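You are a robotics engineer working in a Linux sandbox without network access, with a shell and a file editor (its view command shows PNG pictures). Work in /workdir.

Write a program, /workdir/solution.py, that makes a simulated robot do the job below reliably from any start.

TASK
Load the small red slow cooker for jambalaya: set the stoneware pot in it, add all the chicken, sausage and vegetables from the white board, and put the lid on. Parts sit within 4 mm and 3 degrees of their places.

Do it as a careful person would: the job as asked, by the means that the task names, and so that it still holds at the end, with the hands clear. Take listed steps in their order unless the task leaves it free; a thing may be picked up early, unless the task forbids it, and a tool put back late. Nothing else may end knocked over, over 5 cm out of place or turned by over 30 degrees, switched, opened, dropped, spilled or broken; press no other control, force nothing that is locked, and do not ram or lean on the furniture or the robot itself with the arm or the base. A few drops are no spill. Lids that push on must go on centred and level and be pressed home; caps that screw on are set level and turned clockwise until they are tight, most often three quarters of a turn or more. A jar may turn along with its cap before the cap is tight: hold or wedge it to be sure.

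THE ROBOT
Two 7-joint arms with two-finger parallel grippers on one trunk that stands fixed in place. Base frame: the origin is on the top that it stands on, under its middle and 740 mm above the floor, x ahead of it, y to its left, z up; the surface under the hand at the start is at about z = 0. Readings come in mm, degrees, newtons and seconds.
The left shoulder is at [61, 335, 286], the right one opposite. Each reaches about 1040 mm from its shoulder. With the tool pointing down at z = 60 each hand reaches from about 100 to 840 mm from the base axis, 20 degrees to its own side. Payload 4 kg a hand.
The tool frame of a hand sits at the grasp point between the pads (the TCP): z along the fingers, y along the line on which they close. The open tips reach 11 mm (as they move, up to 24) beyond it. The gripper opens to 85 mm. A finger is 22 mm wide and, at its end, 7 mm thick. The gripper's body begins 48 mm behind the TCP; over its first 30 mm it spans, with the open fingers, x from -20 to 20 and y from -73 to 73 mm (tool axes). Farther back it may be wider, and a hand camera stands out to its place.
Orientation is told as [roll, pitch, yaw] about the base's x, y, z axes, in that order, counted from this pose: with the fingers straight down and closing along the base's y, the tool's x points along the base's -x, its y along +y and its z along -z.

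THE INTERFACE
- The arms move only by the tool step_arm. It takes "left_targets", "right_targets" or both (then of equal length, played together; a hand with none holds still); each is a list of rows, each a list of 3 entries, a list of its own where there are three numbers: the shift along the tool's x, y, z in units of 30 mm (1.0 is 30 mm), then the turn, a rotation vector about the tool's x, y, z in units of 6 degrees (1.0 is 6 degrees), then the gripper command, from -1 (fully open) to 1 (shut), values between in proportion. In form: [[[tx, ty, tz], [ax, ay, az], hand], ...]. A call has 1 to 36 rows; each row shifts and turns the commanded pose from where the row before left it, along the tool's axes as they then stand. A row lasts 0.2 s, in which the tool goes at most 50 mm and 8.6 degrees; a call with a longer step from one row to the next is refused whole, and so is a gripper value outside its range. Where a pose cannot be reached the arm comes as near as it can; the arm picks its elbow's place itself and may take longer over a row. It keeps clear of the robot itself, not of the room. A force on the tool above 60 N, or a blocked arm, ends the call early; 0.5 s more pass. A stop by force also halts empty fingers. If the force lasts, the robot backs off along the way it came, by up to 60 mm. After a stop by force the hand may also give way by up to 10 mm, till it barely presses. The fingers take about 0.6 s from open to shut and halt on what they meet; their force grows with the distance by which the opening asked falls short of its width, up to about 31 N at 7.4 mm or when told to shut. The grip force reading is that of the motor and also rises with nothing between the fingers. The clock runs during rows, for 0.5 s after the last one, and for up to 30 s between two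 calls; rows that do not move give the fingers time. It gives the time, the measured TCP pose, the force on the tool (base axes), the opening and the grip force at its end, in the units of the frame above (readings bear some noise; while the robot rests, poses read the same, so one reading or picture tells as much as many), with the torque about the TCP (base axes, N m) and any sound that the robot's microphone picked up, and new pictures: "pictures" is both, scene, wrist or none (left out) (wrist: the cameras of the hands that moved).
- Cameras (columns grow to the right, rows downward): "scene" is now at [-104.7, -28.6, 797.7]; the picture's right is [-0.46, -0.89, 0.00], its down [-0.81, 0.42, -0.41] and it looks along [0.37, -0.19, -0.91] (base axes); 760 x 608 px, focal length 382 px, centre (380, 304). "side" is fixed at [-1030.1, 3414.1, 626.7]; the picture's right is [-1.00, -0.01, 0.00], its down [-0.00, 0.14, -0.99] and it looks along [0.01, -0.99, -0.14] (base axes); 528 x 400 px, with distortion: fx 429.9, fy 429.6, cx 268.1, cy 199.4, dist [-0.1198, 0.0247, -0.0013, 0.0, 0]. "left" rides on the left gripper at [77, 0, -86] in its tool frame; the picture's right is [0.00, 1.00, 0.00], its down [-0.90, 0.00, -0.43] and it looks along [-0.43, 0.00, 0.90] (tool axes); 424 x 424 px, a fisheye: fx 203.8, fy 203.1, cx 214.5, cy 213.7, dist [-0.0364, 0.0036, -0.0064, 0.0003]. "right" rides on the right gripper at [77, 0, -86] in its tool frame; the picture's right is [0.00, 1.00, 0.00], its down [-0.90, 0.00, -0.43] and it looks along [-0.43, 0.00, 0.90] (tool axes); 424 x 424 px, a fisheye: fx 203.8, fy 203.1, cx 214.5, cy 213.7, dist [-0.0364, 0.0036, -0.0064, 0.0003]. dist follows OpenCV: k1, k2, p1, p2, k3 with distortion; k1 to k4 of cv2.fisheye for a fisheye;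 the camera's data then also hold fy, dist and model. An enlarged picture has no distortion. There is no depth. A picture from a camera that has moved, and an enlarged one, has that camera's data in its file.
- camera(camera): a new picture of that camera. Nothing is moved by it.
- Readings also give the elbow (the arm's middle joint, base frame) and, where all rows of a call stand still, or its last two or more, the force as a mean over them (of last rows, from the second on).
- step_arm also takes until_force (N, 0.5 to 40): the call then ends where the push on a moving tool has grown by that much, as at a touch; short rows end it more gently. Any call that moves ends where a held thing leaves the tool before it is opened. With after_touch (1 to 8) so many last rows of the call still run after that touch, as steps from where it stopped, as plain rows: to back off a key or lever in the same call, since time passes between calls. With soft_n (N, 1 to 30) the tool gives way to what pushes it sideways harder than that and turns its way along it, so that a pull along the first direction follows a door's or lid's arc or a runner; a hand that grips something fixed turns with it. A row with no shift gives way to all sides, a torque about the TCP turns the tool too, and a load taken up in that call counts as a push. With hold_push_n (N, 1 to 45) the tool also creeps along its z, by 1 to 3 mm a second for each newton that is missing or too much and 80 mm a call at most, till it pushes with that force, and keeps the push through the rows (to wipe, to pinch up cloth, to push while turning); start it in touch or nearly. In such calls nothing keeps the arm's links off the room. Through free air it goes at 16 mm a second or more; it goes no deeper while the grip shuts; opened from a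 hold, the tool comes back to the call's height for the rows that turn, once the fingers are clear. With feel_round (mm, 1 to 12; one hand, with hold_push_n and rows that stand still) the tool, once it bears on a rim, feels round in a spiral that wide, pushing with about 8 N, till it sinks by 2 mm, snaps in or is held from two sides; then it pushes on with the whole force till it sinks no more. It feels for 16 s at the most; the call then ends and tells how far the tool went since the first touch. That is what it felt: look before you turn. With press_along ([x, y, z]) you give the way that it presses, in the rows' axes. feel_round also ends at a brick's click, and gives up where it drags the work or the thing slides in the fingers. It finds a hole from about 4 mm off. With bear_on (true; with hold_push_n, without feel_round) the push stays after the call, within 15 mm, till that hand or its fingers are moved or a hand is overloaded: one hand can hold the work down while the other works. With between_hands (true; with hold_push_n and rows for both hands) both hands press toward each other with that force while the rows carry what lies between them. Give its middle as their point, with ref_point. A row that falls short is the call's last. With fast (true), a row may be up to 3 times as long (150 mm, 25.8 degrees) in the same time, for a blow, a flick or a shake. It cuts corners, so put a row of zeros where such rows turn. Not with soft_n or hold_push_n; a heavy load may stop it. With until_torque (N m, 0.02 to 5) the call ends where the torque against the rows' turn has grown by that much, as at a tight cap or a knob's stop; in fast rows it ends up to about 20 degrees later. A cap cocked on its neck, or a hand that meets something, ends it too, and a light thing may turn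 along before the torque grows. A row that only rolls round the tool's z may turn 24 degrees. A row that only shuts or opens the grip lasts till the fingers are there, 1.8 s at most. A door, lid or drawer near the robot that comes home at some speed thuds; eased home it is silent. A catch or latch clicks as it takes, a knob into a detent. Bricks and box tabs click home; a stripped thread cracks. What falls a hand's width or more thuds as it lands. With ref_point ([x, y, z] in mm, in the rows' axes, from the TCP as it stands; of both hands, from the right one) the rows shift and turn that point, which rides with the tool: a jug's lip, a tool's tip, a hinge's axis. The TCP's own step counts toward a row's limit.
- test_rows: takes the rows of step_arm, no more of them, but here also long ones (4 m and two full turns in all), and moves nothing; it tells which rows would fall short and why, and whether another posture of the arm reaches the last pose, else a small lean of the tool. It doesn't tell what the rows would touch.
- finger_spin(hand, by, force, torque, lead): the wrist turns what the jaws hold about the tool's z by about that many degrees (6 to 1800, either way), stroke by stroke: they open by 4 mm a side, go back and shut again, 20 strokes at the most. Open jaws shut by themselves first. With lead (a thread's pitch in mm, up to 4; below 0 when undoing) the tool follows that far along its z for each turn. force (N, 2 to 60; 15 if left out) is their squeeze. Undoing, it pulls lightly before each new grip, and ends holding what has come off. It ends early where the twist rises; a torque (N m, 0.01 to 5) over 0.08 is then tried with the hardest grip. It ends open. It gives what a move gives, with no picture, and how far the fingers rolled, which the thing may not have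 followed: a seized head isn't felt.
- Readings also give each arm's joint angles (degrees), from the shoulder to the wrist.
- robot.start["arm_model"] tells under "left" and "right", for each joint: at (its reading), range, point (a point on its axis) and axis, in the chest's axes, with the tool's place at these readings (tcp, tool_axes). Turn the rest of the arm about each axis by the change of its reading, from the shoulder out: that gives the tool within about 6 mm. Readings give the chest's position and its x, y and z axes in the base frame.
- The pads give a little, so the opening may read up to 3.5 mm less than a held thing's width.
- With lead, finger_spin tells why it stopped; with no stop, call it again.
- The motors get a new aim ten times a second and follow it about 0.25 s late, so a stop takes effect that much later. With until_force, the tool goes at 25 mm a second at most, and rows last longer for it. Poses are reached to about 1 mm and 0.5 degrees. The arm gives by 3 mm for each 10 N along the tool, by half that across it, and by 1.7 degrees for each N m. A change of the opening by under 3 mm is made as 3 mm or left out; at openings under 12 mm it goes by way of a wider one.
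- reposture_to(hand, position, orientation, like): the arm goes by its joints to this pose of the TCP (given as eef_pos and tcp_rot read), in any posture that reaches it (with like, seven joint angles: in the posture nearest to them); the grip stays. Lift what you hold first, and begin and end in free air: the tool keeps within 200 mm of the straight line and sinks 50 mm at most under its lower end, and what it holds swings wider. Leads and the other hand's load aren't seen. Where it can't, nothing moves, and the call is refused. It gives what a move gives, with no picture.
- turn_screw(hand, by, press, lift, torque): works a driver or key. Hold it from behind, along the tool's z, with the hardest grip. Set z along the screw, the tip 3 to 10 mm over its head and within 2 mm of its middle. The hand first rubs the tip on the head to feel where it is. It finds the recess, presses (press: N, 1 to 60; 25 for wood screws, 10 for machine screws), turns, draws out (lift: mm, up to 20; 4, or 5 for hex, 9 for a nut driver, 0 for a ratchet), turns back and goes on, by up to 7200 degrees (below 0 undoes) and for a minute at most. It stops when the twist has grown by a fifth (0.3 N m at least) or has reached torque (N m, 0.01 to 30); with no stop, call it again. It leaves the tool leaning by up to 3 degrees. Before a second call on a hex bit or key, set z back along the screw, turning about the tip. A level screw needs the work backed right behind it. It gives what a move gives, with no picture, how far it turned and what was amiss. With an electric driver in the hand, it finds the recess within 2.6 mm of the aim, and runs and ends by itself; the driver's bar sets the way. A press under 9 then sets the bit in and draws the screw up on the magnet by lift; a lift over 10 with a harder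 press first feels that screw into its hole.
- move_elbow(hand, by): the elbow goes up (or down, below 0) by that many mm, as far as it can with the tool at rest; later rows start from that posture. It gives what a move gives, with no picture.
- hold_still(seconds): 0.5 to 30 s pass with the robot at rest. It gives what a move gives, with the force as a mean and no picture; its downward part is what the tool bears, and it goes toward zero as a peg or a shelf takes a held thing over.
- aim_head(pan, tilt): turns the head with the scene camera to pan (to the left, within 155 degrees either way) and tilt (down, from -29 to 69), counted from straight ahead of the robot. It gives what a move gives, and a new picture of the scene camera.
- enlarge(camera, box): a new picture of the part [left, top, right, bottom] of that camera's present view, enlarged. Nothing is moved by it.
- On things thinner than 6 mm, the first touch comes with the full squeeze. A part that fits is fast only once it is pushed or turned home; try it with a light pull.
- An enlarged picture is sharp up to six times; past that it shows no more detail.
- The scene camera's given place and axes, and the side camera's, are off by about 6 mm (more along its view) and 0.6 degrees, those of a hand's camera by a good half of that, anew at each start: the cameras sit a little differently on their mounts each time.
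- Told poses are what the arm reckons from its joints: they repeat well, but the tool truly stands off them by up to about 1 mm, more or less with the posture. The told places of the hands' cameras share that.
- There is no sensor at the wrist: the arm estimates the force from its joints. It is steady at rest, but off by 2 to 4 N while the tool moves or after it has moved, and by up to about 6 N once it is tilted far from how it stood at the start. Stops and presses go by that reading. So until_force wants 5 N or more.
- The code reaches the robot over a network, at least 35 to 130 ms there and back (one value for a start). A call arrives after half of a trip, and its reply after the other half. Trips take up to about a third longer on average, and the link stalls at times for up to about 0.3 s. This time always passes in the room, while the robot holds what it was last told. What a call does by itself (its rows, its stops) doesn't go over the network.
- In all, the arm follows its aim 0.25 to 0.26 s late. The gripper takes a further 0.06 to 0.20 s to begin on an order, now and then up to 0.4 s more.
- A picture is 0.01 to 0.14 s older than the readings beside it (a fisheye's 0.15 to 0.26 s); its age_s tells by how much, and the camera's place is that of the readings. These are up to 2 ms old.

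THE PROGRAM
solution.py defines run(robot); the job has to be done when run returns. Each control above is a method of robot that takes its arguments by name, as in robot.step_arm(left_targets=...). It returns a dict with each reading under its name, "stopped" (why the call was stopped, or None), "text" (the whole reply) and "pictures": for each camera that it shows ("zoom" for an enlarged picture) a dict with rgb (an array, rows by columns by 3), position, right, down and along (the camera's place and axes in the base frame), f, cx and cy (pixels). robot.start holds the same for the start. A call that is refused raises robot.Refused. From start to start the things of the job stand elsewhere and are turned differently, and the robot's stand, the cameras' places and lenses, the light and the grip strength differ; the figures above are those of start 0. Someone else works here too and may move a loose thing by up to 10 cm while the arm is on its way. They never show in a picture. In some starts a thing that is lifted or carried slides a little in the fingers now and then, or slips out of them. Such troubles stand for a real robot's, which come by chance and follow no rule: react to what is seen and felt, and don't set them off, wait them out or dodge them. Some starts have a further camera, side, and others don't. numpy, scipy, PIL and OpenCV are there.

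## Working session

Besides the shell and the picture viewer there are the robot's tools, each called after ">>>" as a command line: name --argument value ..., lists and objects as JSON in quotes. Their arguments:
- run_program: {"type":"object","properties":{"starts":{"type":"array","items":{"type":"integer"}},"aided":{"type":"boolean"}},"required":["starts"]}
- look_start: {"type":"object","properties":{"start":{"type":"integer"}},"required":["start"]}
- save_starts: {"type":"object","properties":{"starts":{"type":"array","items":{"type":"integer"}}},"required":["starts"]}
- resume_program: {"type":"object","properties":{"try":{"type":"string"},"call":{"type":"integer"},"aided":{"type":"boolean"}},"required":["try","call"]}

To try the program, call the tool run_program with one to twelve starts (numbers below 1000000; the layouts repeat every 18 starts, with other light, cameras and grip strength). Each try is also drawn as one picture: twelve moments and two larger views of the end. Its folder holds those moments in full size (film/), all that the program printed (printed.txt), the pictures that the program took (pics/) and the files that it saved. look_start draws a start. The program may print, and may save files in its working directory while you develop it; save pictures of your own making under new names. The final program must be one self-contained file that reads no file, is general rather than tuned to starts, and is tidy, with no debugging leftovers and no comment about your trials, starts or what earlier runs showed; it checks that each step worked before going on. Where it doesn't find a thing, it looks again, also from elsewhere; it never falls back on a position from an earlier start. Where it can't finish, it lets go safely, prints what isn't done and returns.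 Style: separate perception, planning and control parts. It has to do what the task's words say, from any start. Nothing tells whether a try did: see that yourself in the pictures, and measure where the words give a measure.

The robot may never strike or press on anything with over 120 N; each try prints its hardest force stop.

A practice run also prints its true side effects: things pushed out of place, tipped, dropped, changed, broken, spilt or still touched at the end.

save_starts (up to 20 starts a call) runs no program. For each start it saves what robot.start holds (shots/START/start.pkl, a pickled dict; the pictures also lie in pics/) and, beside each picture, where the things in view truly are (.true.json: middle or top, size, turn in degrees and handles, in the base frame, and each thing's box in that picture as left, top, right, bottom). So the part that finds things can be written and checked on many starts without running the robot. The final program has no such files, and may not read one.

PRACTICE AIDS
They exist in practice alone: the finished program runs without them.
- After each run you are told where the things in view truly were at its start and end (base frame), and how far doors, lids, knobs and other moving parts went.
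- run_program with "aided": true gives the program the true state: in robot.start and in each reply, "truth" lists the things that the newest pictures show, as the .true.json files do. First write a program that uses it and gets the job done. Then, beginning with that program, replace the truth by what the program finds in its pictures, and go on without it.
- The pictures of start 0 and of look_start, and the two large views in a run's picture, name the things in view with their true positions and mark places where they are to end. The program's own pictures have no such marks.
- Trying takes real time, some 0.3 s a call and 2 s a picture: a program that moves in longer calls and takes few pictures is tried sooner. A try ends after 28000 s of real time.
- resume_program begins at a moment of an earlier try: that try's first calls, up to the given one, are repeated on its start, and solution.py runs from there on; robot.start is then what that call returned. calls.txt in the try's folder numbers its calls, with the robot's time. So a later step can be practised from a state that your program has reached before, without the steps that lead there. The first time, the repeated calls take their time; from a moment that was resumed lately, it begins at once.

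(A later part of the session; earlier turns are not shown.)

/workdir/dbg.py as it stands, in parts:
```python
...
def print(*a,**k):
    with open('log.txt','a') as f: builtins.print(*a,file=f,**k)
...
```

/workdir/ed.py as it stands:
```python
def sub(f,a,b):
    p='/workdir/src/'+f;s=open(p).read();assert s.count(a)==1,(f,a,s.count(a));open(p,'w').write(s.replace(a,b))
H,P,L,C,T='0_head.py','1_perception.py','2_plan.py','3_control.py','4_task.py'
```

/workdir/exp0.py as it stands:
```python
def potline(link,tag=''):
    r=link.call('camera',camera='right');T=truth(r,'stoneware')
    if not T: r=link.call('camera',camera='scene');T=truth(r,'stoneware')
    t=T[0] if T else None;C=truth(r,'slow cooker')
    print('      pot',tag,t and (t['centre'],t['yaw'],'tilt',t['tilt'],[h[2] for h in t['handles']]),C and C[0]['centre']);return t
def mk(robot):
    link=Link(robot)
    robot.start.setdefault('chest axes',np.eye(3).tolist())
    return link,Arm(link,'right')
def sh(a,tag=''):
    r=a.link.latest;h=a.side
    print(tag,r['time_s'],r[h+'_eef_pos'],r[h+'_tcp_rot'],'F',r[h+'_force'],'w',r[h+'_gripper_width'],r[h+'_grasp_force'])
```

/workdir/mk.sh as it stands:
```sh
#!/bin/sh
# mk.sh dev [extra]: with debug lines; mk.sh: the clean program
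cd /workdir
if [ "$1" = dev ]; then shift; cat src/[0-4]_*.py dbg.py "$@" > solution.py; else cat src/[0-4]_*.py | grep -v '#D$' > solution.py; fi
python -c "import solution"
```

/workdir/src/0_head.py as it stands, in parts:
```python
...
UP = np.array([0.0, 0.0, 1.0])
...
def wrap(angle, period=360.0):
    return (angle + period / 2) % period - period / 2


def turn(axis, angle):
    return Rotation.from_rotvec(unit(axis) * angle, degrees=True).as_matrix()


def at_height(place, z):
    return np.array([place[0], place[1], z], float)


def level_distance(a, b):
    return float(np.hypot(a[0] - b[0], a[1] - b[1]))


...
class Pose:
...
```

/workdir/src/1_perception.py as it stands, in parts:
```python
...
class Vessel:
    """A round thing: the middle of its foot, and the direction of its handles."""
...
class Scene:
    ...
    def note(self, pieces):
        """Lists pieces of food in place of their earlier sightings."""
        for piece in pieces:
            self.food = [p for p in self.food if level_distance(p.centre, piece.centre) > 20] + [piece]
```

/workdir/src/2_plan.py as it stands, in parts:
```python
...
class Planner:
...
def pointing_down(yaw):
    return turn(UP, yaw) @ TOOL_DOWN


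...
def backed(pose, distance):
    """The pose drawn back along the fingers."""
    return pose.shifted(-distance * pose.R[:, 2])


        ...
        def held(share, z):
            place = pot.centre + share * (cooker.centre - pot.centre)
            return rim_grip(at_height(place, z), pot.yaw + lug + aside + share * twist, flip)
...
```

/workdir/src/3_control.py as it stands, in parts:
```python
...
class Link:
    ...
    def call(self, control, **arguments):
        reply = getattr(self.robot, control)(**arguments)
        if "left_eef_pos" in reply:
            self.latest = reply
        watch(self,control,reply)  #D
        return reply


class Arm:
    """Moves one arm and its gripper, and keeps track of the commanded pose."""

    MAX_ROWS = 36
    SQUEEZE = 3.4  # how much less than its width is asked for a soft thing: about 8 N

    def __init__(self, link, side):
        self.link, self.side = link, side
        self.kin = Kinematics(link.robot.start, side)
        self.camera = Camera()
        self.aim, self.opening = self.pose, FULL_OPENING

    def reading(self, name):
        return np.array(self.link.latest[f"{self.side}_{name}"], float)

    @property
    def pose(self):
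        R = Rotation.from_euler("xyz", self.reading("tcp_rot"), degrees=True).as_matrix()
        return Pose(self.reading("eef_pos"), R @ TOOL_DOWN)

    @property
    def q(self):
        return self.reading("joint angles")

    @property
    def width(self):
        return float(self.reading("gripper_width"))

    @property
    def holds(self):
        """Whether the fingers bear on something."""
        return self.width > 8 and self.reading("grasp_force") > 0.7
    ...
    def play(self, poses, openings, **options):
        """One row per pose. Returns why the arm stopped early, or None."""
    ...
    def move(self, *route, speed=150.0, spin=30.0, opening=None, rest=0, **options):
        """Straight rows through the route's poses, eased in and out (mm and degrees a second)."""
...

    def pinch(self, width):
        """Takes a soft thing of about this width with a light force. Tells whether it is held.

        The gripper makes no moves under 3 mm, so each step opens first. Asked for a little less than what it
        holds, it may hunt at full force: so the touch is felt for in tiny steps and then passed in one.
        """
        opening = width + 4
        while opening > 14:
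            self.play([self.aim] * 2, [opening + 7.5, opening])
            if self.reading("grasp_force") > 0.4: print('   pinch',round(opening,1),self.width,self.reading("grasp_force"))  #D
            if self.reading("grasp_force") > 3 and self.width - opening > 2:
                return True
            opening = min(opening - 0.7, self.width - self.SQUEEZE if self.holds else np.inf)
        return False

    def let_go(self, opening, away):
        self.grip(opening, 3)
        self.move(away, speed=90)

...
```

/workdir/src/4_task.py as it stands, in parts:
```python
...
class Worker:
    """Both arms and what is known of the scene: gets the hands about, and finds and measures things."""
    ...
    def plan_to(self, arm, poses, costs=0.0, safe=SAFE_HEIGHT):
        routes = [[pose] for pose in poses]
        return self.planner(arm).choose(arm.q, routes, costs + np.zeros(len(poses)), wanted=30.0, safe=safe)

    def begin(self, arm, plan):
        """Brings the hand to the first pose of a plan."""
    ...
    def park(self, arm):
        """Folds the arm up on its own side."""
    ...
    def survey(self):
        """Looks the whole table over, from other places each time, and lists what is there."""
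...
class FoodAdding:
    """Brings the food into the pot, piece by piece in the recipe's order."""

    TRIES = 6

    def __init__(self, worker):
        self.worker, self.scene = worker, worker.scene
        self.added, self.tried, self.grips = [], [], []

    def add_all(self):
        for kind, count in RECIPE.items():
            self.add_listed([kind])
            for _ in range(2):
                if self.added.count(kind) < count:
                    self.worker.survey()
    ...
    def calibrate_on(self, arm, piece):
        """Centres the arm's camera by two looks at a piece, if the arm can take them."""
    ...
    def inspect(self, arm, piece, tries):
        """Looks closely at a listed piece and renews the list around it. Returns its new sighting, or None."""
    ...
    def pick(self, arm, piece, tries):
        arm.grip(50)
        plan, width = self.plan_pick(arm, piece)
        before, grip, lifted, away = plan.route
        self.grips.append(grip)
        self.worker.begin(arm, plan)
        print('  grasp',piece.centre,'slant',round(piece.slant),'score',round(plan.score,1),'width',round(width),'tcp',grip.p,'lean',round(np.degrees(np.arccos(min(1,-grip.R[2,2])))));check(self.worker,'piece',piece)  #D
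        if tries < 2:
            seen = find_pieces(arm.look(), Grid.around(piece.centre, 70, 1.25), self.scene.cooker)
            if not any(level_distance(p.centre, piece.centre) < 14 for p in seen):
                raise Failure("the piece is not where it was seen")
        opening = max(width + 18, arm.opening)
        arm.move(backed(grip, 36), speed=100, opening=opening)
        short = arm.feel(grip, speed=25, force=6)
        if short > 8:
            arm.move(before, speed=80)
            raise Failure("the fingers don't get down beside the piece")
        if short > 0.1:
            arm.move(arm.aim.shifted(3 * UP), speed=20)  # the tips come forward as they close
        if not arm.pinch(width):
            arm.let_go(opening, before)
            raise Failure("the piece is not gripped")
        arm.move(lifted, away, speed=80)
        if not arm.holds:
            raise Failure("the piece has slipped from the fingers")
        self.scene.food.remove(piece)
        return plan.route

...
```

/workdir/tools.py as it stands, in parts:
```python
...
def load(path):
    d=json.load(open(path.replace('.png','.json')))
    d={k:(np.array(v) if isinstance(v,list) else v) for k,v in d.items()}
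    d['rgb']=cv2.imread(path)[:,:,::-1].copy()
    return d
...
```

```bash
cd /workdir && cat runs/028_start14/log.txt | cut -c1-200; for s in 14 32 50 68; do cat runs/029_start$s/log.txt; done; python - <<'E'
import json,numpy as np
for s in (14,50):
    d=json.load(open(f'runs/030_start{s}/out.json'))
    print(s)
    for lo in np.arange(22.5,28,0.25):
        r=[x for x in d if lo<=x[1]<lo+.25]
        bad=[x for x in r if x[4] or x[3]>20 or x[2]>30]
        ok=[x for x in r if x not in bad]
        print('  %.2f n=%d bad=%d'%(lo,len(r),len(bad)),'w',np.round(np.median([x[2] for x in ok]),1) if ok else '', 'F',np.round(np.percentile([x[3] for x in ok],[10,50,90]),1) if ok else '',[(x[0],x[2],x[3]) for x in bad])
E
```

```text
tomato 24.0 25.7 7.7 {'size': [30.0, 27.0, 21.0], 'yaw': -117.0, 'tilt': 0, 'foot_top_z': [0.0, 21.0]}
tomato 22.5 25.2 11.6 
tomato 21.0 23.6 13.0 
tomato 19.5 22.8 17.5 
tomato 18.0 21.6 18.5 
tomato 16.5 20.7 21.8 {'size': [30.0, 27.0, 21.0], 'yaw': -116.0, 'tilt': 0, 'foot_top_z': [0.0, 21.0]}
tomato 15.0 19.2 19.2 {'size': [30.0, 27.0, 21.0], 'yaw': -117.0, 'tilt': 0, 'foot_top_z': [0.0, 21.0]}
tomato 24.0 25.7 7.8 {'size': [30.0, 27.0, 21.0], 'yaw': 8.0, 'tilt': 0, 'foot_top_z': [0.0, 21.0]}
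tomato 22.5 24.8 13.1 
tomato 21.0 24.5 15.7 
tomato 19.5 22.8 18.5 {'size': [30.0, 27.0, 21.0], 'yaw': 7.0, 'tilt': 0, 'foot_top_z': [0.0, 21.0]}
tomato 18.0 22.4 20.4 {'size': [30.0, 27.0, 21.0], 'yaw': 8.0, 'tilt': 0, 'foot_top_z': [0.0, 21.0]}
tomato 16.5 21.2 23.1 
tomato 15.0 20.1 23.0 
celery 30.0 31.3 3.9 {'size': [32.0, 30.0, 18.0], 'yaw': 45.0, 'tilt': 0, 'foot_top_z': [0.0, 18.0]}
celery 28.5 30.4 8.1 
celery 27.0 29.9 13.6 
celery 25.5 29.2 15.6 
celery 24.0 28.1 19.0 
celery 22.5 27.2 23.6 
celery 21.0 26.0 23.2 
celery 19.5 25.2 29.1 
celery 18.0 23.6 23.7 
celery 16.5 22.4 35.2 
celery 15.0 21.9 36.4 
tomato -10 27.1/28.1/3.1 25.6/26.4/2.3 24.1/25.7/7.8
tomato -13 28.4/28.4/5.5 26.9/28.4/4.7 25.4/28.1/7.4 23.9/27.2/14.9
celery -79 30.6/31.3/2.4 29.1/30.8/5.5 27.6/29.9/13.8
celery -79 30.8/31.6/1.8 29.3/31.3/5.6 27.8/30.4/11.1
sausage 89 25.3/27.2/6.1 23.8/26.9/11.7 22.3/26.4/17.2
tomato -13 25.7/26.5/2.0 24.2/25.9/4.2 22.7/25.6/8.6
tomato -2 24.6/25.9/3.5 23.1/25.6/7.8 21.6/25.2/12.4
celery 80 36.1/36.4/1.7 30.1/31.1/3.4 28.6/30.8/6.3
    ! 52 step_arm stopped in row 3 (right hand): the held thing left the tool; the commanded pose is now the measured one
celery -76 28.0/30.1/3.8 26.5/29.2/8.9 25.0/28.8/13.3
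sausage 1 25.8/27.2/3.3 24.3/26.8/7.6 22.8/26.8/12.3 21.3/26.5/16.4
tomato -88 27.3/28.7/4.3 25.8/28.1/9.2
tomato 89 28.4/29.0/2.9 26.9/28.7/5.9 25.4/28.1/11.8
    ! 36 step_arm stopped in row 3 (right hand): the held thing left the tool; the commanded pose is now the measured one
celery 88 27.3/28.4/3.5 25.8/28.1/8.9
celery -79 30.9/31.4/2.0 29.4/30.7/5.2 27.9/30.4/10.0 26.4/29.7/16.9
sausage -9 25.5/24.8/32.4
tomato 1 24.2/26.1/4.4 22.7/25.5/6.2
tomato -83 27.6/30.0/5.0 26.1/28.5/6.0 24.6/28.5/7.7 23.1/27.9/10.2
celery 12 26.2/27.3/1.8 24.7/26.7/3.2 23.2/26.4/5.3 21.7/26.1/9.5
celery 3 24.9/27.9/5.2 23.4/27.6/6.9 21.9/27.3/10.8 20.4/26.7/12.4
sausage 6 22.5/26.7/7.7 21.0/26.4/12.3 19.5/26.4/13.1 18.0/26.1/20.7
14
  22.50 n=0 bad=0 w  F  []
  22.75 n=0 bad=0 w  F  []
  23.00 n=1 bad=0 w 26.0 F [12.2 12.2 12.2] []
  23.25 n=2 bad=0 w 25.7 F [8.2 8.5 8.8] []
  23.50 n=2 bad=0 w 25.8 F [8.  8.2 8.3] []
  23.75 n=3 bad=0 w 26.0 F [6.5 7.  8.3] []
  24.00 n=4 bad=0 w 26.0 F [5.5 6.3 7.4] []
  24.25 n=3 bad=0 w 26.0 F [5.1 7.6 8.1] []
  24.50 n=8 bad=0 w 26.0 F [3.1 4.6 5.9] []
  24.75 n=6 bad=3 w 26.0 F [4.  4.6 4.7] [('C', 26.4, 7.5), ('D', 24.8, 33.1), ('C', 24.8, 33.5)]
  25.00 n=7 bad=2 w 26.4 F [3.7 4.2 4.8] [('D', 25.2, 32.6), ('A', 26.4, 2.8)]
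  25.25 n=12 bad=3 w 26.4 F [1.4 2.6 2.8] [('C', 25.2, 32.6), ('D', 26.4, 3.5), ('A', 26.4, 1.8)]
  25.50 n=11 bad=1 w 26.4 F [1.3 1.8 2.5] [('B', 26.4, 3.4)]
  25.75 n=22 bad=0 w 26.4 F [0.9 1.6 2.6] []
  26.00 n=24 bad=1 w 26.9 F [0.3 1.  2.1] [('A', 27.2, 1.5)]
  26.25 n=24 bad=0 w 26.9 F [0.3 0.8 1.6] []
  26.50 n=11 bad=0 w 26.9 F [0.2 0.8 1.1] []
  26.75 n=10 bad=0 w 27.0 F [0.  0.2 0.8] []
  27.00 n=11 bad=0 w 26.9 F [0.  0.  0.4] []
  27.25 n=24 bad=0 w 27.2 F [0.  0.1 0.1] []
  27.50 n=23 bad=0 w 27.5 F [0.  0.1 0.1] []
  27.75 n=22 bad=0 w 28.1 F [0.  0.  0.1] []
50
  22.50 n=0 bad=0 w  F  []
  22.75 n=0 bad=0 w  F  []
  23.00 n=1 bad=0 w 26.1 F [10.6 10.6 10.6] []
  23.25 n=1 bad=0 w 25.7 F [8.2 8.2 8.2] []
  23.50 n=1 bad=0 w 25.7 F [6.9 6.9 6.9] []
  23.75 n=5 bad=0 w 26.1 F [ 5.7  6.7 11.7] []
  24.00 n=4 bad=0 w 25.9 F [ 6.1  8.2 12.8] []
  24.25 n=3 bad=0 w 26.1 F [4.8 5.  5.3] []
  24.50 n=3 bad=0 w 26.1 F [3.9 4.6 5.2] []
  24.75 n=4 bad=3 w 26.4 F [4.1 4.1 4.1] [('C', 25.1, 27.8), ('D', 26.1, 4.9), ('D', 26.4, 1.7)]
  25.00 n=19 bad=5 w 26.2 F [2.3 3.1 4.1] [('D', 26.1, 3.3), ('C', 24.8, 32.8), ('B', 26.1, 4.6), ('D', 26.4, 1.8), ('D', 26.4, 2.1)]
  25.25 n=19 bad=2 w 26.4 F [1.9 2.4 4. ] [('A', 26.4, 2.4), ('B', 26.4, 0.6)]
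  25.50 n=15 bad=2 w 26.4 F [1.1 2.4 3.4] [('C', 25.1, 31.6), ('D', 26.1, 0.1)]
  25.75 n=16 bad=0 w 26.4 F [0.5 1.3 2.6] []
  26.00 n=23 bad=0 w 26.7 F [0.3 1.1 2.1] []
  26.25 n=17 bad=0 w 26.7 F [0.1 0.7 1.3] []
  26.50 n=13 bad=0 w 26.7 F [0.  0.1 0.9] []
  26.75 n=17 bad=0 w 27.1 F [0.  0.1 0.6] []
  27.00 n=16 bad=0 w 27.1 F [0.  0.1 0.1] []
  27.25 n=19 bad=0 w 27.7 F [0.  0.1 0.1] []
  27.50 n=18 bad=0 w 27.7 F [0.  0.1 0.1] []
  27.75 n=11 bad=0 w 27.7 F [0.  0.1 0.1] []
```

```bash
cd /workdir && python - <<'E'
import json,glob
seen={}
for f in glob.glob('shots/14/pics/*.true.json')+glob.glob('shots/14/*.true.json'):
    d=json.load(open(f));d=d['things'] if isinstance(d,dict) else d
    for t in d:
        if 'size' in t: seen[(t['name'],tuple(t.get('centre',())))]=(t['size'],t.get('yaw'))
for k,v in sorted(seen.items()): print(k,v)
E
grep -h "piece\|pinch\|  !\|grasp" runs/025_start14/log.txt | cut -c1-150 | head -90
```

```text
('bell pepper piece', (106.0, 45.0, 9.0)) ([32.0, 30.0, 18.0], -7.0)
('black stoneware pot', (372.0, -535.0, 48.0)) ([254.0, 216.0, 96.0], -10.0)
('celery piece', (263.0, 81.0, 17.0)) ([32.0, 30.0, 18.0], -60.0)
('celery piece', (464.0, 189.0, 9.0)) ([32.0, 30.0, 18.0], 45.0)
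('chicken piece', (272.0, 180.0, 18.0)) ([34.0, 29.0, 24.0], 81.0)
('chicken piece', (394.0, 28.0, 20.0)) ([34.0, 29.0, 24.0], -76.0)
('onion wedge', (141.0, 198.0, 10.0)) ([31.0, 29.0, 21.0], -101.0)
('sausage piece', (175.0, -206.0, 12.0)) ([28.0, 28.0, 24.0], 47.0)
('sausage piece', (216.0, 145.0, 20.0)) ([28.0, 28.0, 24.0], 168.0)
('sausage piece', (329.0, -23.0, 20.0)) ([28.0, 28.0, 24.0], 23.0)
('shrimp platter leaflet', (642.0, 235.0, 133.0)) ([420.0, 193.0, 265.0], -90.0)
('small glass lid', (576.0, -102.0, 26.0)) ([192.0, 192.0, 51.0], -99.0)
('small red slow cooker', (351.0, -252.0, 59.0)) ([268.0, 240.0, 118.0], -90.0)
('tomato chunk', (453.0, 135.0, 10.0)) ([30.0, 27.0, 21.0], 8.0)
('tomato chunk', (492.0, 76.0, 10.0)) ([30.0, 27.0, 21.0], -117.0)
piece chicken [394.3  27.4  15. ] right tries 0 t 133.5
  grasp [393.9  26.7  15. ] slant 1 score 11.3 width 29 tcp [392.4  26.7  34.4] lean 0
  piece [393.9  26.7  15. ] None TRUE chicken piece err [-0.1 -1.3] z [8.0, 33.0] yaw -76.0 tilt 0
   pinch 32.2 32.8 1.7
   pinch 30.8 32.0 4.7
   pinch 29.2 31.6 11.7
piece chicken [273.  185.8  15. ] right tries 0 t 169.3
  grasp [270.  182.8  15. ] slant 0 score 10.8 width 28 tcp [271.7 182.1  26.4] lean 0
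  piece [270.  182.8  15. ] None TRUE chicken piece err [-2.   1.8] z [-2.0, 38.0] yaw 81.0 tilt 30
   pinch 29.5 30.4 3.2
   pinch 28.0 29.9 5.9
   pinch 26.5 29.6 10.7
piece sausage [ 177.6 -206.1   15. ] left tries 0 t 207.9
  grasp [ 175.5 -205.6   15. ] slant 1 score 9.4 width 30 tcp [ 174.2 -203.4   28.1] lean 12
  piece [ 175.5 -205.6   15. ] None TRUE sausage piece err [0.5 0.4] z [0.0, 24.0] yaw 47.0 tilt 0
   pinch 26.2 27.2 3.5
   pinch 24.7 26.9 8.1
piece sausage [325.3 -25.5  15. ] right tries 0 t 276.8
  grasp [328.9 -24.2  15. ] slant 2 score 11.5 width 30 tcp [328.9 -24.2  34.4] lean 0
  piece [328.9 -24.2  15. ] None TRUE sausage piece err [-0.1 -1.2] z [8.0, 32.0] yaw 23.0 tilt 0
   pinch 27.5 27.5 1.1
   pinch 26.0 27.2 4.2
   pinch 24.5 26.9 8.7
piece sausage [213.6 142.9  15. ] right tries 0 t 328.5
  grasp [216.2 144.   15. ] slant 2 score 10.6 width 30 tcp [216.2 144.2  34.4] lean 0
  piece [216.2 144.   15. ] None TRUE sausage piece err [ 1.2 -1. ] z [8.0, 32.0] yaw 168.0 tilt 0
   pinch 26.2 27.2 2.3
   pinch 24.7 26.4 9.3
piece onion [140.  195.9  15. ] right tries 0 t 373.3
  grasp [140.7 194.6  15. ] slant 1 score 11.1 width 25 tcp [142.  193.8  26.4] lean 0
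  piece [140.7 194.6  15. ] None TRUE onion wedge err [-0.3 -3.4] z [0.0, 21.0] yaw -101.0 tilt 0
   pinch 27.1 27.2 1.2
   pinch 25.6 26.0 2.1
   pinch 24.1 26.0 6.8
   pinch 22.6 26.0 15.1
piece pepper [107.3  48.4  15. ] right tries 0 t 415.5
  grasp [105.5  44.9  15. ] slant 0 score 7.5 width 29 tcp [110.7  44.1  28.8] lean 24
  piece [105.5  44.9  15. ] None TRUE bell pepper piece err [-0.5 -0.1] z [0.0, 18.0] yaw -7.0 tilt 0
   pinch 27.8 28.1 1.6
    ! 261 step_arm stopped in row 3 (right hand): the held thing left the tool; the commanded pose is now the measured one
   pinch 26.3 27.2 0.6
   pinch 24.8 26.9 7.8
   pinch 23.3 26.4 14.6
    ! 266 step_arm heard: thud | stopped in row 7 (right hand): the held thing left the tool; the commanded pose is now the measured one
FAILED piece the right arm was stopped (stopped in row 7 (right hand): the held thing left the tool; the commanded pose is now the measured one)
piece pepper [170.7  -3.7  15. ] right tries 0 t 496.0
  grasp [167.6  -4.6  15. ] slant 1 score 8.9 width 30 tcp [167.6  -4.6  26.4] lean 0
  piece [167.6  -4.6  15. ] None TRUE bell pepper piece err [-1.4  0.4] z [0.0, 18.0] yaw -16.0 tilt 0
   pinch 27.0 28.1 1.3
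   pinch 25.5 27.2 4.5
    ! 315 step_arm stopped in row 2 (right hand): the held thing left the tool; the commanded pose is now the measured one
   pinch 24.0 26.9 9.2
piece celery [259.1  80.8  15. ] right tries 0 t 549.1
  grasp [261.1  80.4  15. ] slant 2 score 10.3 width 29 tcp [261.1  80.5  34.4] lean 0
  piece [261.1  80.4  15. ] None TRUE celery piece err [-0.9 -0.6] z [8.0, 26.0] yaw -60.0 tilt 0
   pinch 26.7 26.9 0.5
   pinch 25.2 25.2 6.8
   pinch 23.7 25.2 5.3
    ! 344 step_arm stopped in row 2 (right hand): the held thing left the tool; the commanded pose is now the measured one
   pinch 22.2 25.2 10.0
piece celery [464.7 193.2  15. ] right tries 0 t 593.8
  grasp [463.6 189.   15. ] slant 2 score 10.7 width 30 tcp [463.3 189.3  26.4] lean 0
  piece [463.6 189.   15. ] None TRUE celery piece err [-0.4 -0. ] z [0.0, 18.0] yaw 45.0 tilt 0
    ! 372 step_arm stopped in row 3 (right hand): the held thing left the tool; the commanded pose is now the measured one
    ! 373 step_arm stopped in row 3 (right hand): the held thing left the tool; the commanded pose is now the measured one
   pinch 21.6 22.4 1.8
   pinch 20.1 21.9 4.9
   pinch 18.6 21.6 14.3
piece tomato [489.5  78.5  15. ] right tries 0 t 648.3
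  grasp [490.3  74.8  15. ] slant 3 score 10.5 width 32 tcp [490.2  74.5  26.4] lean 0
  piece [490.3  74.8  15. ] None TRUE tomato chunk err [-1.7 -1.2] z [0.0, 21.0] yaw -117.0 tilt 0
   pinch 30.0 30.8 1.4
    ! 402 step_arm stopped in row 3 (right hand): the held thing left the tool; the commanded pose is now the measured one
   pinch 27.0 26.9 0.8
   pinch 25.5 25.7 6.4
   pinch 24.0 25.7 6.9
   pinch 22.5 25.2 11.2
piece tomato [452.8 132.3  15. ] right tries 0 t 693.3
  grasp [452.1 133.5  15. ] slant 1 score 11.0 width 30 tcp [452.1 133.5  26.4] lean 0
  piece [452.1 133.5  15. ] None TRUE tomato chunk err [-0.9 -1.5] z [0.0, 21.0] yaw 8.0 tilt 0
   pinch 26.0 26.9 1.1
   pinch 24.5 26.0 3.8
   pinch 23.0 25.7 9.5
```

```bash
cd /workdir && cat > exp.py <<'E'
def run(robot):
    w=Worker(robot);link=w.link;a=w.arms[1];w.park(w.arms[0]);rng=np.random.default_rng()
    w.scene.cooker=Vessel(np.array([343,-252,0.]),90)
    for name,p,z,yaw,depth in (('tomato',(492,76),0,-117,5.5),('tomato',(453,135),0,8,7),('celery',(464,189),0,45,5.5),('celery',(263,81),8,-60,7),('sausage',(329,-23),8,0,5.5),('sausage',(216,145),8,0,7)):
        p=np.array([*p,0.]);y=wrap(yaw,180)
        top=Pose(at_height(p,200),pointing_down(y))
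        w.begin(a,w.plan_to(a,[top,Pose(top.p,pointing_down(y+180))]));g=Pose(at_height(top.p,26.4+z),a.aim.R)
        a.move(backed(g,40),g,speed=80,opening=50)
        o=33;out=[]
        while o>16:
            a.play([a.aim]*2,[o+7.5,o]);f=a.reading('grasp_force')
            if f>.4: out.append(f'{o:.1f}/{a.width}/{f}')
            if f>1.4: break
            o-=.5
        o=a.width-depth
        a.play([a.aim]*2,[o,o]);out.append(f'DEEP {o:.1f}/{a.width}/{a.reading("grasp_force")}')
        for k in range(3):
            link.call('hold_still',seconds=6);out.append(f'{a.width}/{a.reading("grasp_force")}')
        print(name,*out)
        a.let_go(50,backed(g,170))
E
./mk.sh dev exp0.py exp.py
```

```text
(no output)
```

>>> run_program --starts '[14,32]' --aided true

```text
start 14: the program ran to its end; ended at 353 s after 162 calls; force stops 0; side effects: none; picture: runs/033_start14/film.png
truly, at the start (base frame, mm): small red slow cooker middle [351.0, -252.0, 59.0], turned -90.0 degrees; black stoneware pot middle [372.0, -535.0, 48.0], turned -10.0 degrees; chicken piece middle [272.0, 180.0, 18.0], turned 81.0 degrees; chicken piece middle [394.0, 28.0, 20.0], turned -76.0 degrees; tomato chunk middle [492.0, 76.0, 10.0], turned -117.0 degrees; tomato chunk middle [453.0, 135.0, 10.0], turned 8.0 degrees; celery piece middle [464.0, 189.0, 9.0], turned 45.0 degrees; celery piece middle [263.0, 81.0, 17.0], turned -60.0 degrees; bell pepper piece middle [106.0, 45.0, 9.0], turned -7.0 degrees; onion wedge middle [141.0, 198.0, 10.0], turned -101.0 degrees; sausage piece middle [216.0, 145.0, 20.0], turned 168.0 degrees; sausage piece middle [329.0, -23.0, 20.0], turned 23.0 degrees; sausage piece middle [175.0, -206.0, 12.0],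 turned 47.0 degrees; small glass lid middle [576.0, -102.0, 26.0], turned -99.0 degrees; small cooker dial middle [222.0, -251.0, 49.0], turned to 0.0 degrees (shut 0.0, open 180.0); shrimp platter leaflet middle [642.0, 235.0, 133.0], turned -90.0 degrees
truly, at the end (base frame, mm): small red slow cooker middle [351.0, -252.0, 59.0], turned -90.0 degrees; black stoneware pot middle [372.0, -535.0, 48.0], turned -10.0 degrees; chicken piece middle [272.0, 181.0, 18.0], turned 82.0 degrees; chicken piece middle [394.0, 28.0, 20.0], turned -76.0 degrees; tomato chunk middle [491.0, 77.0, 10.0], turned -117.0 degrees; tomato chunk middle [453.0, 138.0, 10.0], turned 8.0 degrees; celery piece middle [463.0, 191.0, 9.0], turned 45.0 degrees; celery piece middle [264.0, 81.0, 17.0], turned -60.0 degrees; bell pepper piece middle [106.0, 45.0, 9.0], turned -7.0 degrees; onion wedge middle [141.0, 198.0, 10.0], turned -101.0 degrees; sausage piece middle [216.0, 148.0, 20.0], turned 169.0 degrees; sausage piece middle [359.0, 18.0, 20.0], turned 26.0 degrees; sausage piece middle [175.0, -206.0, 12.0], turned 47.0 degrees; small glass lid middle [576.0, -102.0, 26.0], turned -99.0 degrees; cooked shrimp middle [268.0, 259.0, 16.0], turned 5.0 degrees; white cutting board middle [306.0, 48.0, 4.0], turned -90.0 degrees
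truly, parts that move: small cooker dial turns from 0 (shut) to 180 (open) degrees: 0 at the start, 0 to 0 on the way, 0 at the end

start 32: the program ran to its end; ended at 323 s after 141 calls; force stops 0; side effects: none; picture: runs/033_start32/film.png
truly, at the start (base frame, mm): small red slow cooker middle [351.0, -252.0, 59.0], turned -90.0 degrees; black stoneware pot middle [372.0, -535.0, 48.0], turned -10.0 degrees; chicken piece middle [272.0, 181.0, 18.0], turned 81.0 degrees; chicken piece middle [394.0, 28.0, 20.0], turned -76.0 degrees; tomato chunk middle [492.0, 76.0, 10.0], turned -117.0 degrees; tomato chunk middle [453.0, 135.0, 10.0], turned 8.0 degrees; celery piece middle [464.0, 189.0, 9.0], turned 45.0 degrees; celery piece middle [263.0, 81.0, 17.0], turned -60.0 degrees; bell pepper piece middle [106.0, 45.0, 9.0], turned -7.0 degrees; onion wedge middle [141.0, 199.0, 10.0], turned -101.0 degrees; sausage piece middle [216.0, 145.0, 20.0], turned 168.0 degrees; sausage piece middle [329.0, -23.0, 20.0], turned 23.0 degrees; sausage piece middle [175.0, -206.0, 12.0], turned 47.0 degrees; small glass lid middle [576.0, -101.0, 26.0], turned -99.0 degrees; shrimp platter leaflet middle [642.0, 235.0, 133.0], turned -90.0 degrees; jambalaya leaflet middle [642.0, -440.0, 133.0], turned -90.0 degrees
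truly, at the end (base frame, mm): small red slow cooker middle [351.0, -252.0, 59.0], turned -90.0 degrees; black stoneware pot middle [372.0, -535.0, 48.0], turned -10.0 degrees; chicken piece middle [272.0, 181.0, 18.0], turned 82.0 degrees; chicken piece middle [394.0, 28.0, 20.0], turned -76.0 degrees; tomato chunk middle [493.0, 76.0, 10.0], turned -117.0 degrees; tomato chunk middle [453.0, 135.0, 10.0], turned 8.0 degrees; celery piece middle [462.0, 189.0, 9.0], turned 45.0 degrees; celery piece middle [263.0, 81.0, 17.0], turned -60.0 degrees; bell pepper piece middle [106.0, 45.0, 9.0], turned -7.0 degrees; onion wedge middle [141.0, 199.0, 10.0], turned -101.0 degrees; sausage piece middle [216.0, 146.0, 20.0], turned 168.0 degrees; sausage piece middle [329.0, -23.0, 20.0], turned 23.0 degrees; sausage piece middle [175.0, -206.0, 12.0], turned 47.0 degrees; small glass lid middle [576.0, -101.0, 26.0], turned -99.0 degrees; cooked shrimp middle [273.0, 255.0, 16.0], turned 6.0 degrees; white cutting board middle [306.0, 48.0, 4.0], turned -90.0 degrees
truly, parts that move: small cooker dial turns from 0 (shut) to 180 (open) degrees: 0 at the start, 0 to 0 on the way, 0 at the end
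```

```bash
cd /workdir && cat runs/033_start*/log.txt | cut -c1-260
```

```text
tomato 26.5/26.9/1.5 DEEP 21.4/23.6/10.2 23.6/10.0 23.6/10.0 23.6/10.2
tomato 27.0/26.9/0.7 26.5/27.2/0.7 26.0/26.9/1.1 25.5/26.4/2.5 DEEP 19.4/22.4/14.6 22.4/15.0 22.4/14.9 22.4/14.9
celery 25.5/26.0/1.5 DEEP 20.5/24.8/19.8 24.8/19.6 24.5/20.4 24.5/20.1
celery 28.0/28.1/0.9 27.0/27.5/1.9 DEEP 20.5/24.8/21.1 24.8/20.3 24.8/20.2 24.8/20.2
sausage DEEP 11.3/11.6/0.0 11.6/0.2 11.6/0.2 11.6/0.0
sausage 26.5/27.2/1.2 26.0/26.9/2.9 DEEP 19.9/25.2/24.0 25.2/23.8 25.2/23.9 25.2/23.0
tomato 26.5/27.2/1.3 26.0/26.8/1.4 25.5/26.5/2.8 DEEP 21.0/24.5/11.1 24.5/10.5 24.5/11.2 24.5/11.2
tomato 26.5/26.8/0.9 26.0/26.5/1.8 DEEP 19.5/23.6/13.9 23.6/14.2 23.6/14.2 23.6/14.3
    ! 71 step_arm stopped in row 2 (right hand): the held thing left the tool; the commanded pose is now the measured one
celery 33.0/33.1/1.0 30.0/30.4/0.5 29.5/29.2/0.5 28.5/28.8/0.6 28.0/27.5/0.7 27.5/28.1/0.9 27.0/27.2/0.6 26.5/26.8/0.8 26.0/26.8/0.9 25.5/26.5/1.1 25.0/25.6/1.2 24.5/25.2/1.7 DEEP 19.7/22.9/9.5 22.9/9.3 22.9/9.1 22.9/9.3
celery 28.5/28.8/0.9 28.0/28.4/1.5 DEEP 21.4/26.5/16.8 26.5/16.8 26.5/16.8 26.5/16.6
sausage 27.5/28.1/1.3 27.0/27.5/2.0 DEEP 22.0/26.5/16.7 26.5/16.5 26.5/16.4 26.5/16.9
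sausage 26.5/27.2/1.4 26.0/27.2/2.1 DEEP 20.2/25.9/16.9 25.9/16.6 25.9/17.3 25.9/17.7
```

```bash
cd /workdir && for d in runs/0[012]*; do [ -f $d/log.txt ] && echo -n "$(basename $d):$(grep -h -m1 'pot grip' $d/log.txt | awk '{print $3}') "; done; echo; for d in runs/024* runs/025*; do echo "$(basename $d) chatter-like: $(grep -c 'row [123] .*held thing left' $d/log.txt)"; done
```

```text
012_start11: 012_start13: 012_start19: 012_start20: 012_start21: 012_start24: 012_start26: 012_start32: 012_start35: 012_start40: 013_start0:r 013_start17:r 013_start5:r 014_start5: 015_start16:r 015_start17:r 015_start5:r 015_start7:r 016_start7: 017_start7: 018_start7: 019_start7: 020_start0:26.6 020_start1:35.4 020_start2:26.9 020_start3:34.0 020_start4:33.5 020_start6:20.9 020_start7:25.9 020_start8:32.0 021_start16: 022_start16: 023_start16: 024_start10:35.3 024_start4:33.3 024_start8:32.5 024_start9:20.9 025_start1:35.4 025_start11:23.1 025_start12:23.6 025_start13:28.0 025_start14:37.8 025_start15:33.4 025_start3:33.6 028_start14: 029_start14: 029_start32: 029_start50: 029_start68: 
024_start10 chatter-like: 3
024_start4 chatter-like: 2
024_start8 chatter-like: 2
024_start9 chatter-like: 1
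025_start1 chatter-like: 0
025_start11 chatter-like: 2
025_start12 chatter-like: 2
025_start13 chatter-like: 4
025_start14 chatter-like: 6
025_start15 chatter-like: 3
025_start3 chatter-like: 0
```

```bash
cd /workdir && python - <<'E'
from ed import *
s=open('src/3_control.py').read()
a=s.index('    def pinch(self');b=s.index('    def let_go')
s=s[:a]+'''    def pinch(self, width, squeeze):
        """Takes a soft thing of about this width, asking for so much less than it measures. Tells whether it is held.

        The gripper makes no moves under 3 mm, so each step opens first. Asked for 1 to 2 mm less than what it
        holds, it may hunt at full force: so the touch is felt for in tiny steps and then passed in one.
        """
        opening = width + 5
        while opening > 14:
            self.play([self.aim] * 2, [opening + 7.5, opening])
            if self.grip_force > 0.4: print('   pinch',round(opening,1),self.width,self.grip_force)  #D
            if self.grip_force > 1.3:
                opening = self.grip(self.width - squeeze)
                print('   deep',round(self.opening,1),self.width,self.grip_force)  #D
                if self.grip_force > 4:
                    return True
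            opening -= 0.6
        return False

'''+s[b:]
open('src/3_control.py','w').write(s)
sub(C,'''    SQUEEZE = 3.4  # how much less than its width is asked for a soft thing: about 8 N
''','')
sub(C,'''    @property
    def holds(self):
        """Whether the fingers bear on something."""
        return self.width > 8 and self.reading("grasp_force") > 0.7
''','''    @property
    def grip_force(self):
        return float(self.reading("grasp_force"))

    @property
    def holds(self):
        """Whether the fingers bear on something."""
        return self.width > 8 and self.grip_force > 0.7
''')
sub(T,'''    TRIES = 6
''','''    TRIES = 6
    # How far the fingers are asked past the first touch, for some 10 N; tomato gives way more than the rest.
    SQUEEZE, TOMATO_SQUEEZE = 4.5, 5.8
''')
sub(T,'''arm.pinch(width):''','''arm.pinch(width, self.TOMATO_SQUEEZE if piece.kind == "tomato" else self.SQUEEZE):''')
E
cat > exp.py <<'E'
def run(robot):
    w=Worker(robot);rng=np.random.default_rng();w.survey();f=FoodAdding(w)
    for rnd in range(3):
        for piece in [p for p in w.scene.food if p.kind in ('tomato','celery','pepper')]:
            try:
                piece=min(w.scene.food,key=lambda p:level_distance(p.centre,piece.centre))
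                arm=w.arms[1]
                if arm not in w.calibrated: f.calibrate_on(arm,piece)
                piece=f.inspect(arm,piece,0)
                if not piece: continue
                print('piece',piece.kind,rnd);f.grips=[]
                before,grip,lifted,away=f.pick(arm,piece,2)
                print('   up',arm.width,arm.grip_force)
                R=turn(UP,rng.uniform(-25,25))@grip.R if grip.R[2,2]<-.99 else grip.R
                arm.move(Pose(lifted.p,R),Pose(grip.p+UP,R),speed=80)
                arm.let_go(arm.width+12,Pose(before.p,R));w.scene.note([piece])
            except Failure as e: print('FAILED',e)
E
./mk.sh dev exp0.py exp.py
```

```text
(no output)
```

>>> run_program --starts '[14,1,10]' --aided true

```text
start 14: the program ran to its end; ended at 758 s after 457 calls; force stops 0; side effects: jam tomato broken; jam tomato broken; picture: runs/034_start14/film.png
truly, at the start (base frame, mm): small red slow cooker middle [351.0, -252.0, 59.0], turned -90.0 degrees; black stoneware pot middle [372.0, -535.0, 48.0], turned -10.0 degrees; chicken piece middle [272.0, 180.0, 18.0], turned 81.0 degrees; chicken piece middle [394.0, 28.0, 20.0], turned -76.0 degrees; tomato chunk middle [492.0, 76.0, 10.0], turned -117.0 degrees; tomato chunk middle [453.0, 135.0, 10.0], turned 8.0 degrees; celery piece middle [464.0, 189.0, 9.0], turned 45.0 degrees; celery piece middle [263.0, 81.0, 17.0], turned -60.0 degrees; bell pepper piece middle [106.0, 45.0, 9.0], turned -7.0 degrees; onion wedge middle [141.0, 198.0, 10.0], turned -101.0 degrees; sausage piece middle [216.0, 145.0, 20.0], turned 168.0 degrees; sausage piece middle [329.0, -23.0, 20.0], turned 23.0 degrees; sausage piece middle [175.0, -206.0, 12.0], turned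 47.0 degrees; small glass lid middle [576.0, -102.0, 26.0], turned -99.0 degrees; small cooker dial middle [222.0, -251.0, 49.0], turned to 0.0 degrees (shut 0.0, open 180.0); shrimp platter leaflet middle [642.0, 235.0, 133.0], turned -90.0 degrees
truly, at the end (base frame, mm): small red slow cooker middle [351.0, -252.0, 59.0], turned -90.0 degrees; black stoneware pot middle [372.0, -535.0, 48.0], turned -10.0 degrees; chicken piece middle [272.0, 181.0, 18.0], turned 81.0 degrees; chicken piece middle [394.0, 28.0, 20.0], turned -76.0 degrees; tomato chunk middle [492.0, 80.0, 10.0], turned -116.0 degrees; tomato chunk middle [454.0, 136.0, 10.0], turned 42.0 degrees; celery piece middle [463.0, 189.0, 9.0], turned 82.0 degrees; celery piece middle [264.0, 83.0, 17.0], turned -52.0 degrees; bell pepper piece middle [104.0, 49.0, 9.0], turned -5.0 degrees; onion wedge middle [141.0, 198.0, 10.0], turned -101.0 degrees; sausage piece middle [216.0, 145.0, 20.0], turned 168.0 degrees; sausage piece middle [329.0, -23.0, 20.0], turned 23.0 degrees; sausage piece middle [175.0, -206.0, 12.0], turned 47.0 degrees; small glass lid middle [576.0, -102.0, 26.0], turned -99.0 degrees; cooked shrimp middle [449.0, 259.0, 16.0], turned -5.0 degrees; cooked shrimp middle [359.0, 259.0, 16.0], turned -10.0 degrees
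truly, parts that move: small cooker dial turns from 0 (shut) to 180 (open) degrees: 0 at the start, 0 to 0 on the way, 0 at the end

start 1: the program ran to its end; ended at 697 s after 438 calls; force stops 0; side effects: jam tomato broken; jam tomato broken; picture: runs/034_start1/film.png
truly, at the start (base frame, mm): small red slow cooker middle [356.0, -140.0, 59.0], turned -90.0 degrees; black stoneware pot middle [320.0, -481.0, 48.0], turned -138.0 degrees; chicken piece middle [358.0, 97.0, 20.0], turned 115.0 degrees; chicken piece middle [262.0, 32.0, 20.0], turned 78.0 degrees; tomato chunk middle [469.0, 212.0, 10.0], turned -81.0 degrees; tomato chunk middle [372.0, 170.0, 18.0], turned -26.0 degrees; celery piece middle [269.0, 108.0, 17.0], turned 108.0 degrees; celery piece middle [315.0, 300.0, 14.0], turned 143.0 degrees; bell pepper piece middle [144.0, 157.0, 9.0], turned -33.0 degrees; onion wedge middle [138.0, 90.0, 10.0], turned -171.0 degrees; sausage piece middle [159.0, 9.0, 12.0], turned 48.0 degrees; sausage piece middle [177.0, -172.0, 12.0], turned 61.0 degrees; sausage piece middle [102.0, 229.0, 12.0], turned -134.0 degrees; small glass lid middle [567.0, 5.0, 26.0], turned -99.0 degrees; small cooker dial middle [227.0, -140.0, 49.0], turned to 0.0 degrees (shut 0.0, open 180.0); jambalaya leaflet middle [634.0, -331.0, 133.0], turned -90.0 degrees
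truly, at the end (base frame, mm): small red slow cooker middle [356.0, -140.0, 59.0], turned -90.0 degrees; black stoneware pot middle [320.0, -481.0, 48.0], turned -138.0 degrees; chicken piece middle [358.0, 97.0, 20.0], turned 115.0 degrees; chicken piece middle [262.0, 32.0, 20.0], turned 78.0 degrees; tomato chunk middle [470.0, 210.0, 10.0], turned -52.0 degrees; tomato chunk middle [374.0, 171.0, 18.0], turned -61.0 degrees; celery piece middle [267.0, 110.0, 17.0], turned 105.0 degrees; celery piece middle [322.0, 298.0, 14.0], turned 122.0 degrees; bell pepper piece middle [144.0, 158.0, 9.0], turned -21.0 degrees; onion wedge middle [138.0, 90.0, 10.0], turned -171.0 degrees; sausage piece middle [159.0, 9.0, 12.0], turned 48.0 degrees; sausage piece middle [177.0, -172.0, 12.0], turned 61.0 degrees; sausage piece middle [102.0, 229.0, 12.0], turned -134.0 degrees; small glass lid middle [567.0, 5.0, 26.0], turned -99.0 degrees; white cutting board middle [319.0, 137.0, 4.0], turned -90.0 degrees; cooked shrimp middle [268.0, 359.0, 16.0], turned 5.0 degrees
truly, parts that move: small cooker dial turns from 0 (shut) to 180 (open) degrees: 0 at the start, 0 to 0 on the way, 0 at the end

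start 10: the program ran to its end; ended at 712 s after 443 calls; force stops 0; side effects: none; picture: runs/034_start10/film.png
truly, at the start (base frame, mm): small red slow cooker middle [356.0, -290.0, 59.0], turned -90.0 degrees; black stoneware pot middle [186.0, -590.0, 48.0], turned -92.0 degrees; chicken piece middle [110.0, -48.0, 12.0], turned 113.0 degrees; chicken piece middle [484.0, 0.0, 12.0], turned 135.0 degrees; tomato chunk middle [446.0, -78.0, 10.0], turned 89.0 degrees; tomato chunk middle [231.0, -18.0, 18.0], turned 2.0 degrees; celery piece middle [394.0, 134.0, 13.0], turned 156.0 degrees; celery piece middle [271.0, 34.0, 17.0], turned 145.0 degrees; bell pepper piece middle [478.0, 64.0, 9.0], turned -5.0 degrees; onion wedge middle [298.0, -59.0, 18.0], turned 9.0 degrees; sausage piece middle [287.0, 97.0, 20.0], turned -34.0 degrees; sausage piece middle [106.0, 96.0, 12.0], turned -124.0 degrees; sausage piece middle [450.0, 119.0, 12.0], turned -43.0 degrees; small glass lid middle [571.0, -150.0, 26.0], turned -99.0 degrees; cooked shrimp middle [359.0, 209.0, 16.0], turned -10.0 degrees; white cutting board middle [306.0, -2.0, 4.0], turned -90.0 degrees
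truly, at the end (base frame, mm): small red slow cooker middle [356.0, -290.0, 59.0], turned -90.0 degrees; black stoneware pot middle [186.0, -590.0, 48.0], turned -92.0 degrees; chicken piece middle [110.0, -48.0, 12.0], turned 113.0 degrees; chicken piece middle [484.0, 0.0, 12.0], turned 135.0 degrees; tomato chunk middle [444.0, -80.0, 10.0], turned 92.0 degrees; tomato chunk middle [228.0, -19.0, 18.0], turned -25.0 degrees; celery piece middle [395.0, 134.0, 13.0], turned 149.0 degrees; celery piece middle [267.0, 34.0, 17.0], turned 151.0 degrees; bell pepper piece middle [478.0, 63.0, 9.0], turned -36.0 degrees; onion wedge middle [297.0, -59.0, 18.0], turned 10.0 degrees; sausage piece middle [283.0, 97.0, 20.0], turned -33.0 degrees; sausage piece middle [106.0, 96.0, 12.0], turned -124.0 degrees; sausage piece middle [450.0, 119.0, 12.0], turned -43.0 degrees; small glass lid middle [571.0, -150.0, 26.0], turned -99.0 degrees; cooked shrimp middle [359.0, 209.0, 16.0], turned -10.0 degrees; cooked shrimp middle [449.0, 209.0, 16.0], turned -5.0 degrees
truly, parts that move: small cooker dial turns from 0 (shut) to 180 (open) degrees: 0 at the start, 0 to 0 on the way, 0 at the end
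```

```bash
cd /workdir && cat > pl2.py <<'E'
import sys,glob,re
for d in sorted(glob.glob(f'runs/{sys.argv[1]}_*')):
    print('==',d);line=''
    for l in open(d+'/log.txt'):
        t=l.split()
        if l.startswith('piece'):
            if line: print(line)
            line=t[1][:3]
        elif l.startswith('  grasp'): line+=' w'+t[t.index('width')+1]
        elif l.startswith('   pinch'): line+=f' {t[1]}/{t[2]}/{t[3]}' if float(t[3])>1.3 else ' .'
        elif l.startswith('   deep'): line+=f' D{t[1]}/{t[2]}/{t[3]}'
        elif l.startswith('   up'): line+=f' up {t[1]}/{t[2]}'
        elif l.startswith('  drop'): line+=f' in {t[-2]}/{t[-1]}'
        elif l.startswith('    !') and line: line+=' !'+('LEFT' if 'left the tool' in l else '')+('THUD' if 'thud' in l else '')
        elif l.startswith('FAILED'): line+=' '+l.strip()[:50]
    print(line)
E
python pl2.py 034
```

```text
== runs/034_start1
tom w30 28.4/28.7/1.5 !LEFT D22.9/23.1/0.1 . 20.7/21.1/2.8 D15.3/18.5/17.0 up 18.5/17.1
cel w31 . 28.3/28.7/2.2 D24.2/26.7/13.0 up 27.1/12.9
cel w30 . !LEFT . . 26.1/26.7/2.0 D22.2/25.1/16.6 up 25.1/16.6
tom w31 26.3/26.7/1.4 D20.9/23.1/11.6 up 23.1/10.9
pep w29 . 28.8/29.0/2.6 D24.5/28.1/16.9 up 28.1/16.8
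cel w31 27.5/28.1/1.8 D23.6/26.7/13.3 up 26.7/15.4
cel w32 . !LEFT 29.1/29.0/1.7 D24.5/27.7/16.9 up 27.7/17.6
tom w23 . . 19.1/20.1/1.9 D14.3/17.5/19.3 up 17.5/19.4
tom w29 . 23.6/24.4/1.7 D18.6/21.1/12.5 up 21.1/12.8
pep w28 29.1/29.0/1.6 D24.5/28.1/17.3 !LEFT FAILED the piece has slipped from the fingers
cel w31 27.5/28.1/1.6 D23.6/26.4/15.7 up 26.4/16.4
tom w24 . . 18.0/18.8/1.5 D13.0/17.2/24.5 up 17.2/24.2
tom w27 . 22.1/22.4/1.5 D16.6/20.1/19.2 up 20.1/19.0
cel w31 . 28.4/29.0/2.1 D24.5/28.1/16.7 up 28.1/16.2
pep w27 . 28.8/29.0/2.0 D24.5/28.1/16.1 up 28.1/16.8
== runs/034_start10
tom w30 . . !LEFT . 23.6/24.0/1.7 D18.2/22.3/19.6 up 22.3/19.1
cel w30 27.8/28.3/2.2 D23.8/27.1/15.4 up 27.1/15.4
pep w29 . 28.9/29.2/2.2 D24.7/28.3/16.2 up 28.3/16.0
tom w31 26.0/26.4/1.6 D20.6/24.0/12.7 up 24.0/12.8
cel w30 26.7/27.6/1.9 D23.1/26.4/12.3 up 26.4/12.2
tom w28 23.2/24.0/1.8 D18.2/22.3/16.3 up 22.3/16.6
cel w29 . 27.8/28.3/2.7 D23.8/27.1/16.1 up 27.1/16.3
tom w31 24.8/25.2/1.4 D19.4/23.2/16.4 up 23.2/15.5
pep w29 28.4/29.2/1.6 D24.7/28.1/15.8 up 28.1/15.6
cel w30 . 27.1/27.6/2.4 D23.1/26.8/16.1 up 26.8/16.6
tom w34 . 29.0/29.2/1.9 D23.4/26.8/13.0 up 26.8/12.7
cel w29 28.3/28.3/2.0 D23.8/27.1/15.7 up 27.1/15.1
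tom w30 23.7/24.4/2.0 D18.6/22.8/15.4 up 22.8/15.3
pep w29 . 28.2/29.2/2.8 D24.7/28.1/13.3 up 28.1/14.3
cel w34 . . 31.1/31.6/1.8 D27.1/30.0/12.4 up 30.0/12.4
== runs/034_start14
cel w30 . 24.8/24.5/35.3 D20.0/23.6/16.6 !LEFT FAILED the piece has slipped from the fingers
cel w29 . 26.4/27.5/2.5 D23.0/26.4/16.9 up 26.4/16.8
pep w29 27.6/28.1/1.4 D23.6/26.9/12.3 up 26.9/12.8
tom w33 . . 28.8/29.2/1.9 D23.4/25.2/9.0 up 25.2/10.0
tom w34 30.3/30.8/1.9 D25.0/27.2/8.2 up 27.2/7.5
cel w28 . . 25.5/26.4/1.8 D21.9/25.7/17.7 up 25.7/17.7
pep w29 27.0/27.5/2.6 D23.0/26.9/16.6 up 26.9/16.2
tom w29 . . 25.3/26.0/2.6 D20.2/22.8/14.6 up 22.8/15.0
cel w28 21.9/22.4/1.4 D17.9/21.6/16.5 up 21.2/15.9
tom w33 28.1/28.4/1.7 D22.6/25.2/11.0 up 25.2/11.2
cel w29 26.5/26.9/1.5 D22.4/25.7/16.3 up 25.7/16.1
pep w30 27.4/28.1/1.6 D23.6/26.9/16.7 up 26.9/16.6
tom w30 . 26.4/26.4/1.9 D20.6/22.4/5.9 up 22.4/7.6
cel w28 . 21.3/22.8/4.1 D18.3/21.9/18.7 up 21.9/18.8
tom w31 . . 25.9/25.7/7.0 D19.9/23.1/15.6 up 23.1/15.3
```

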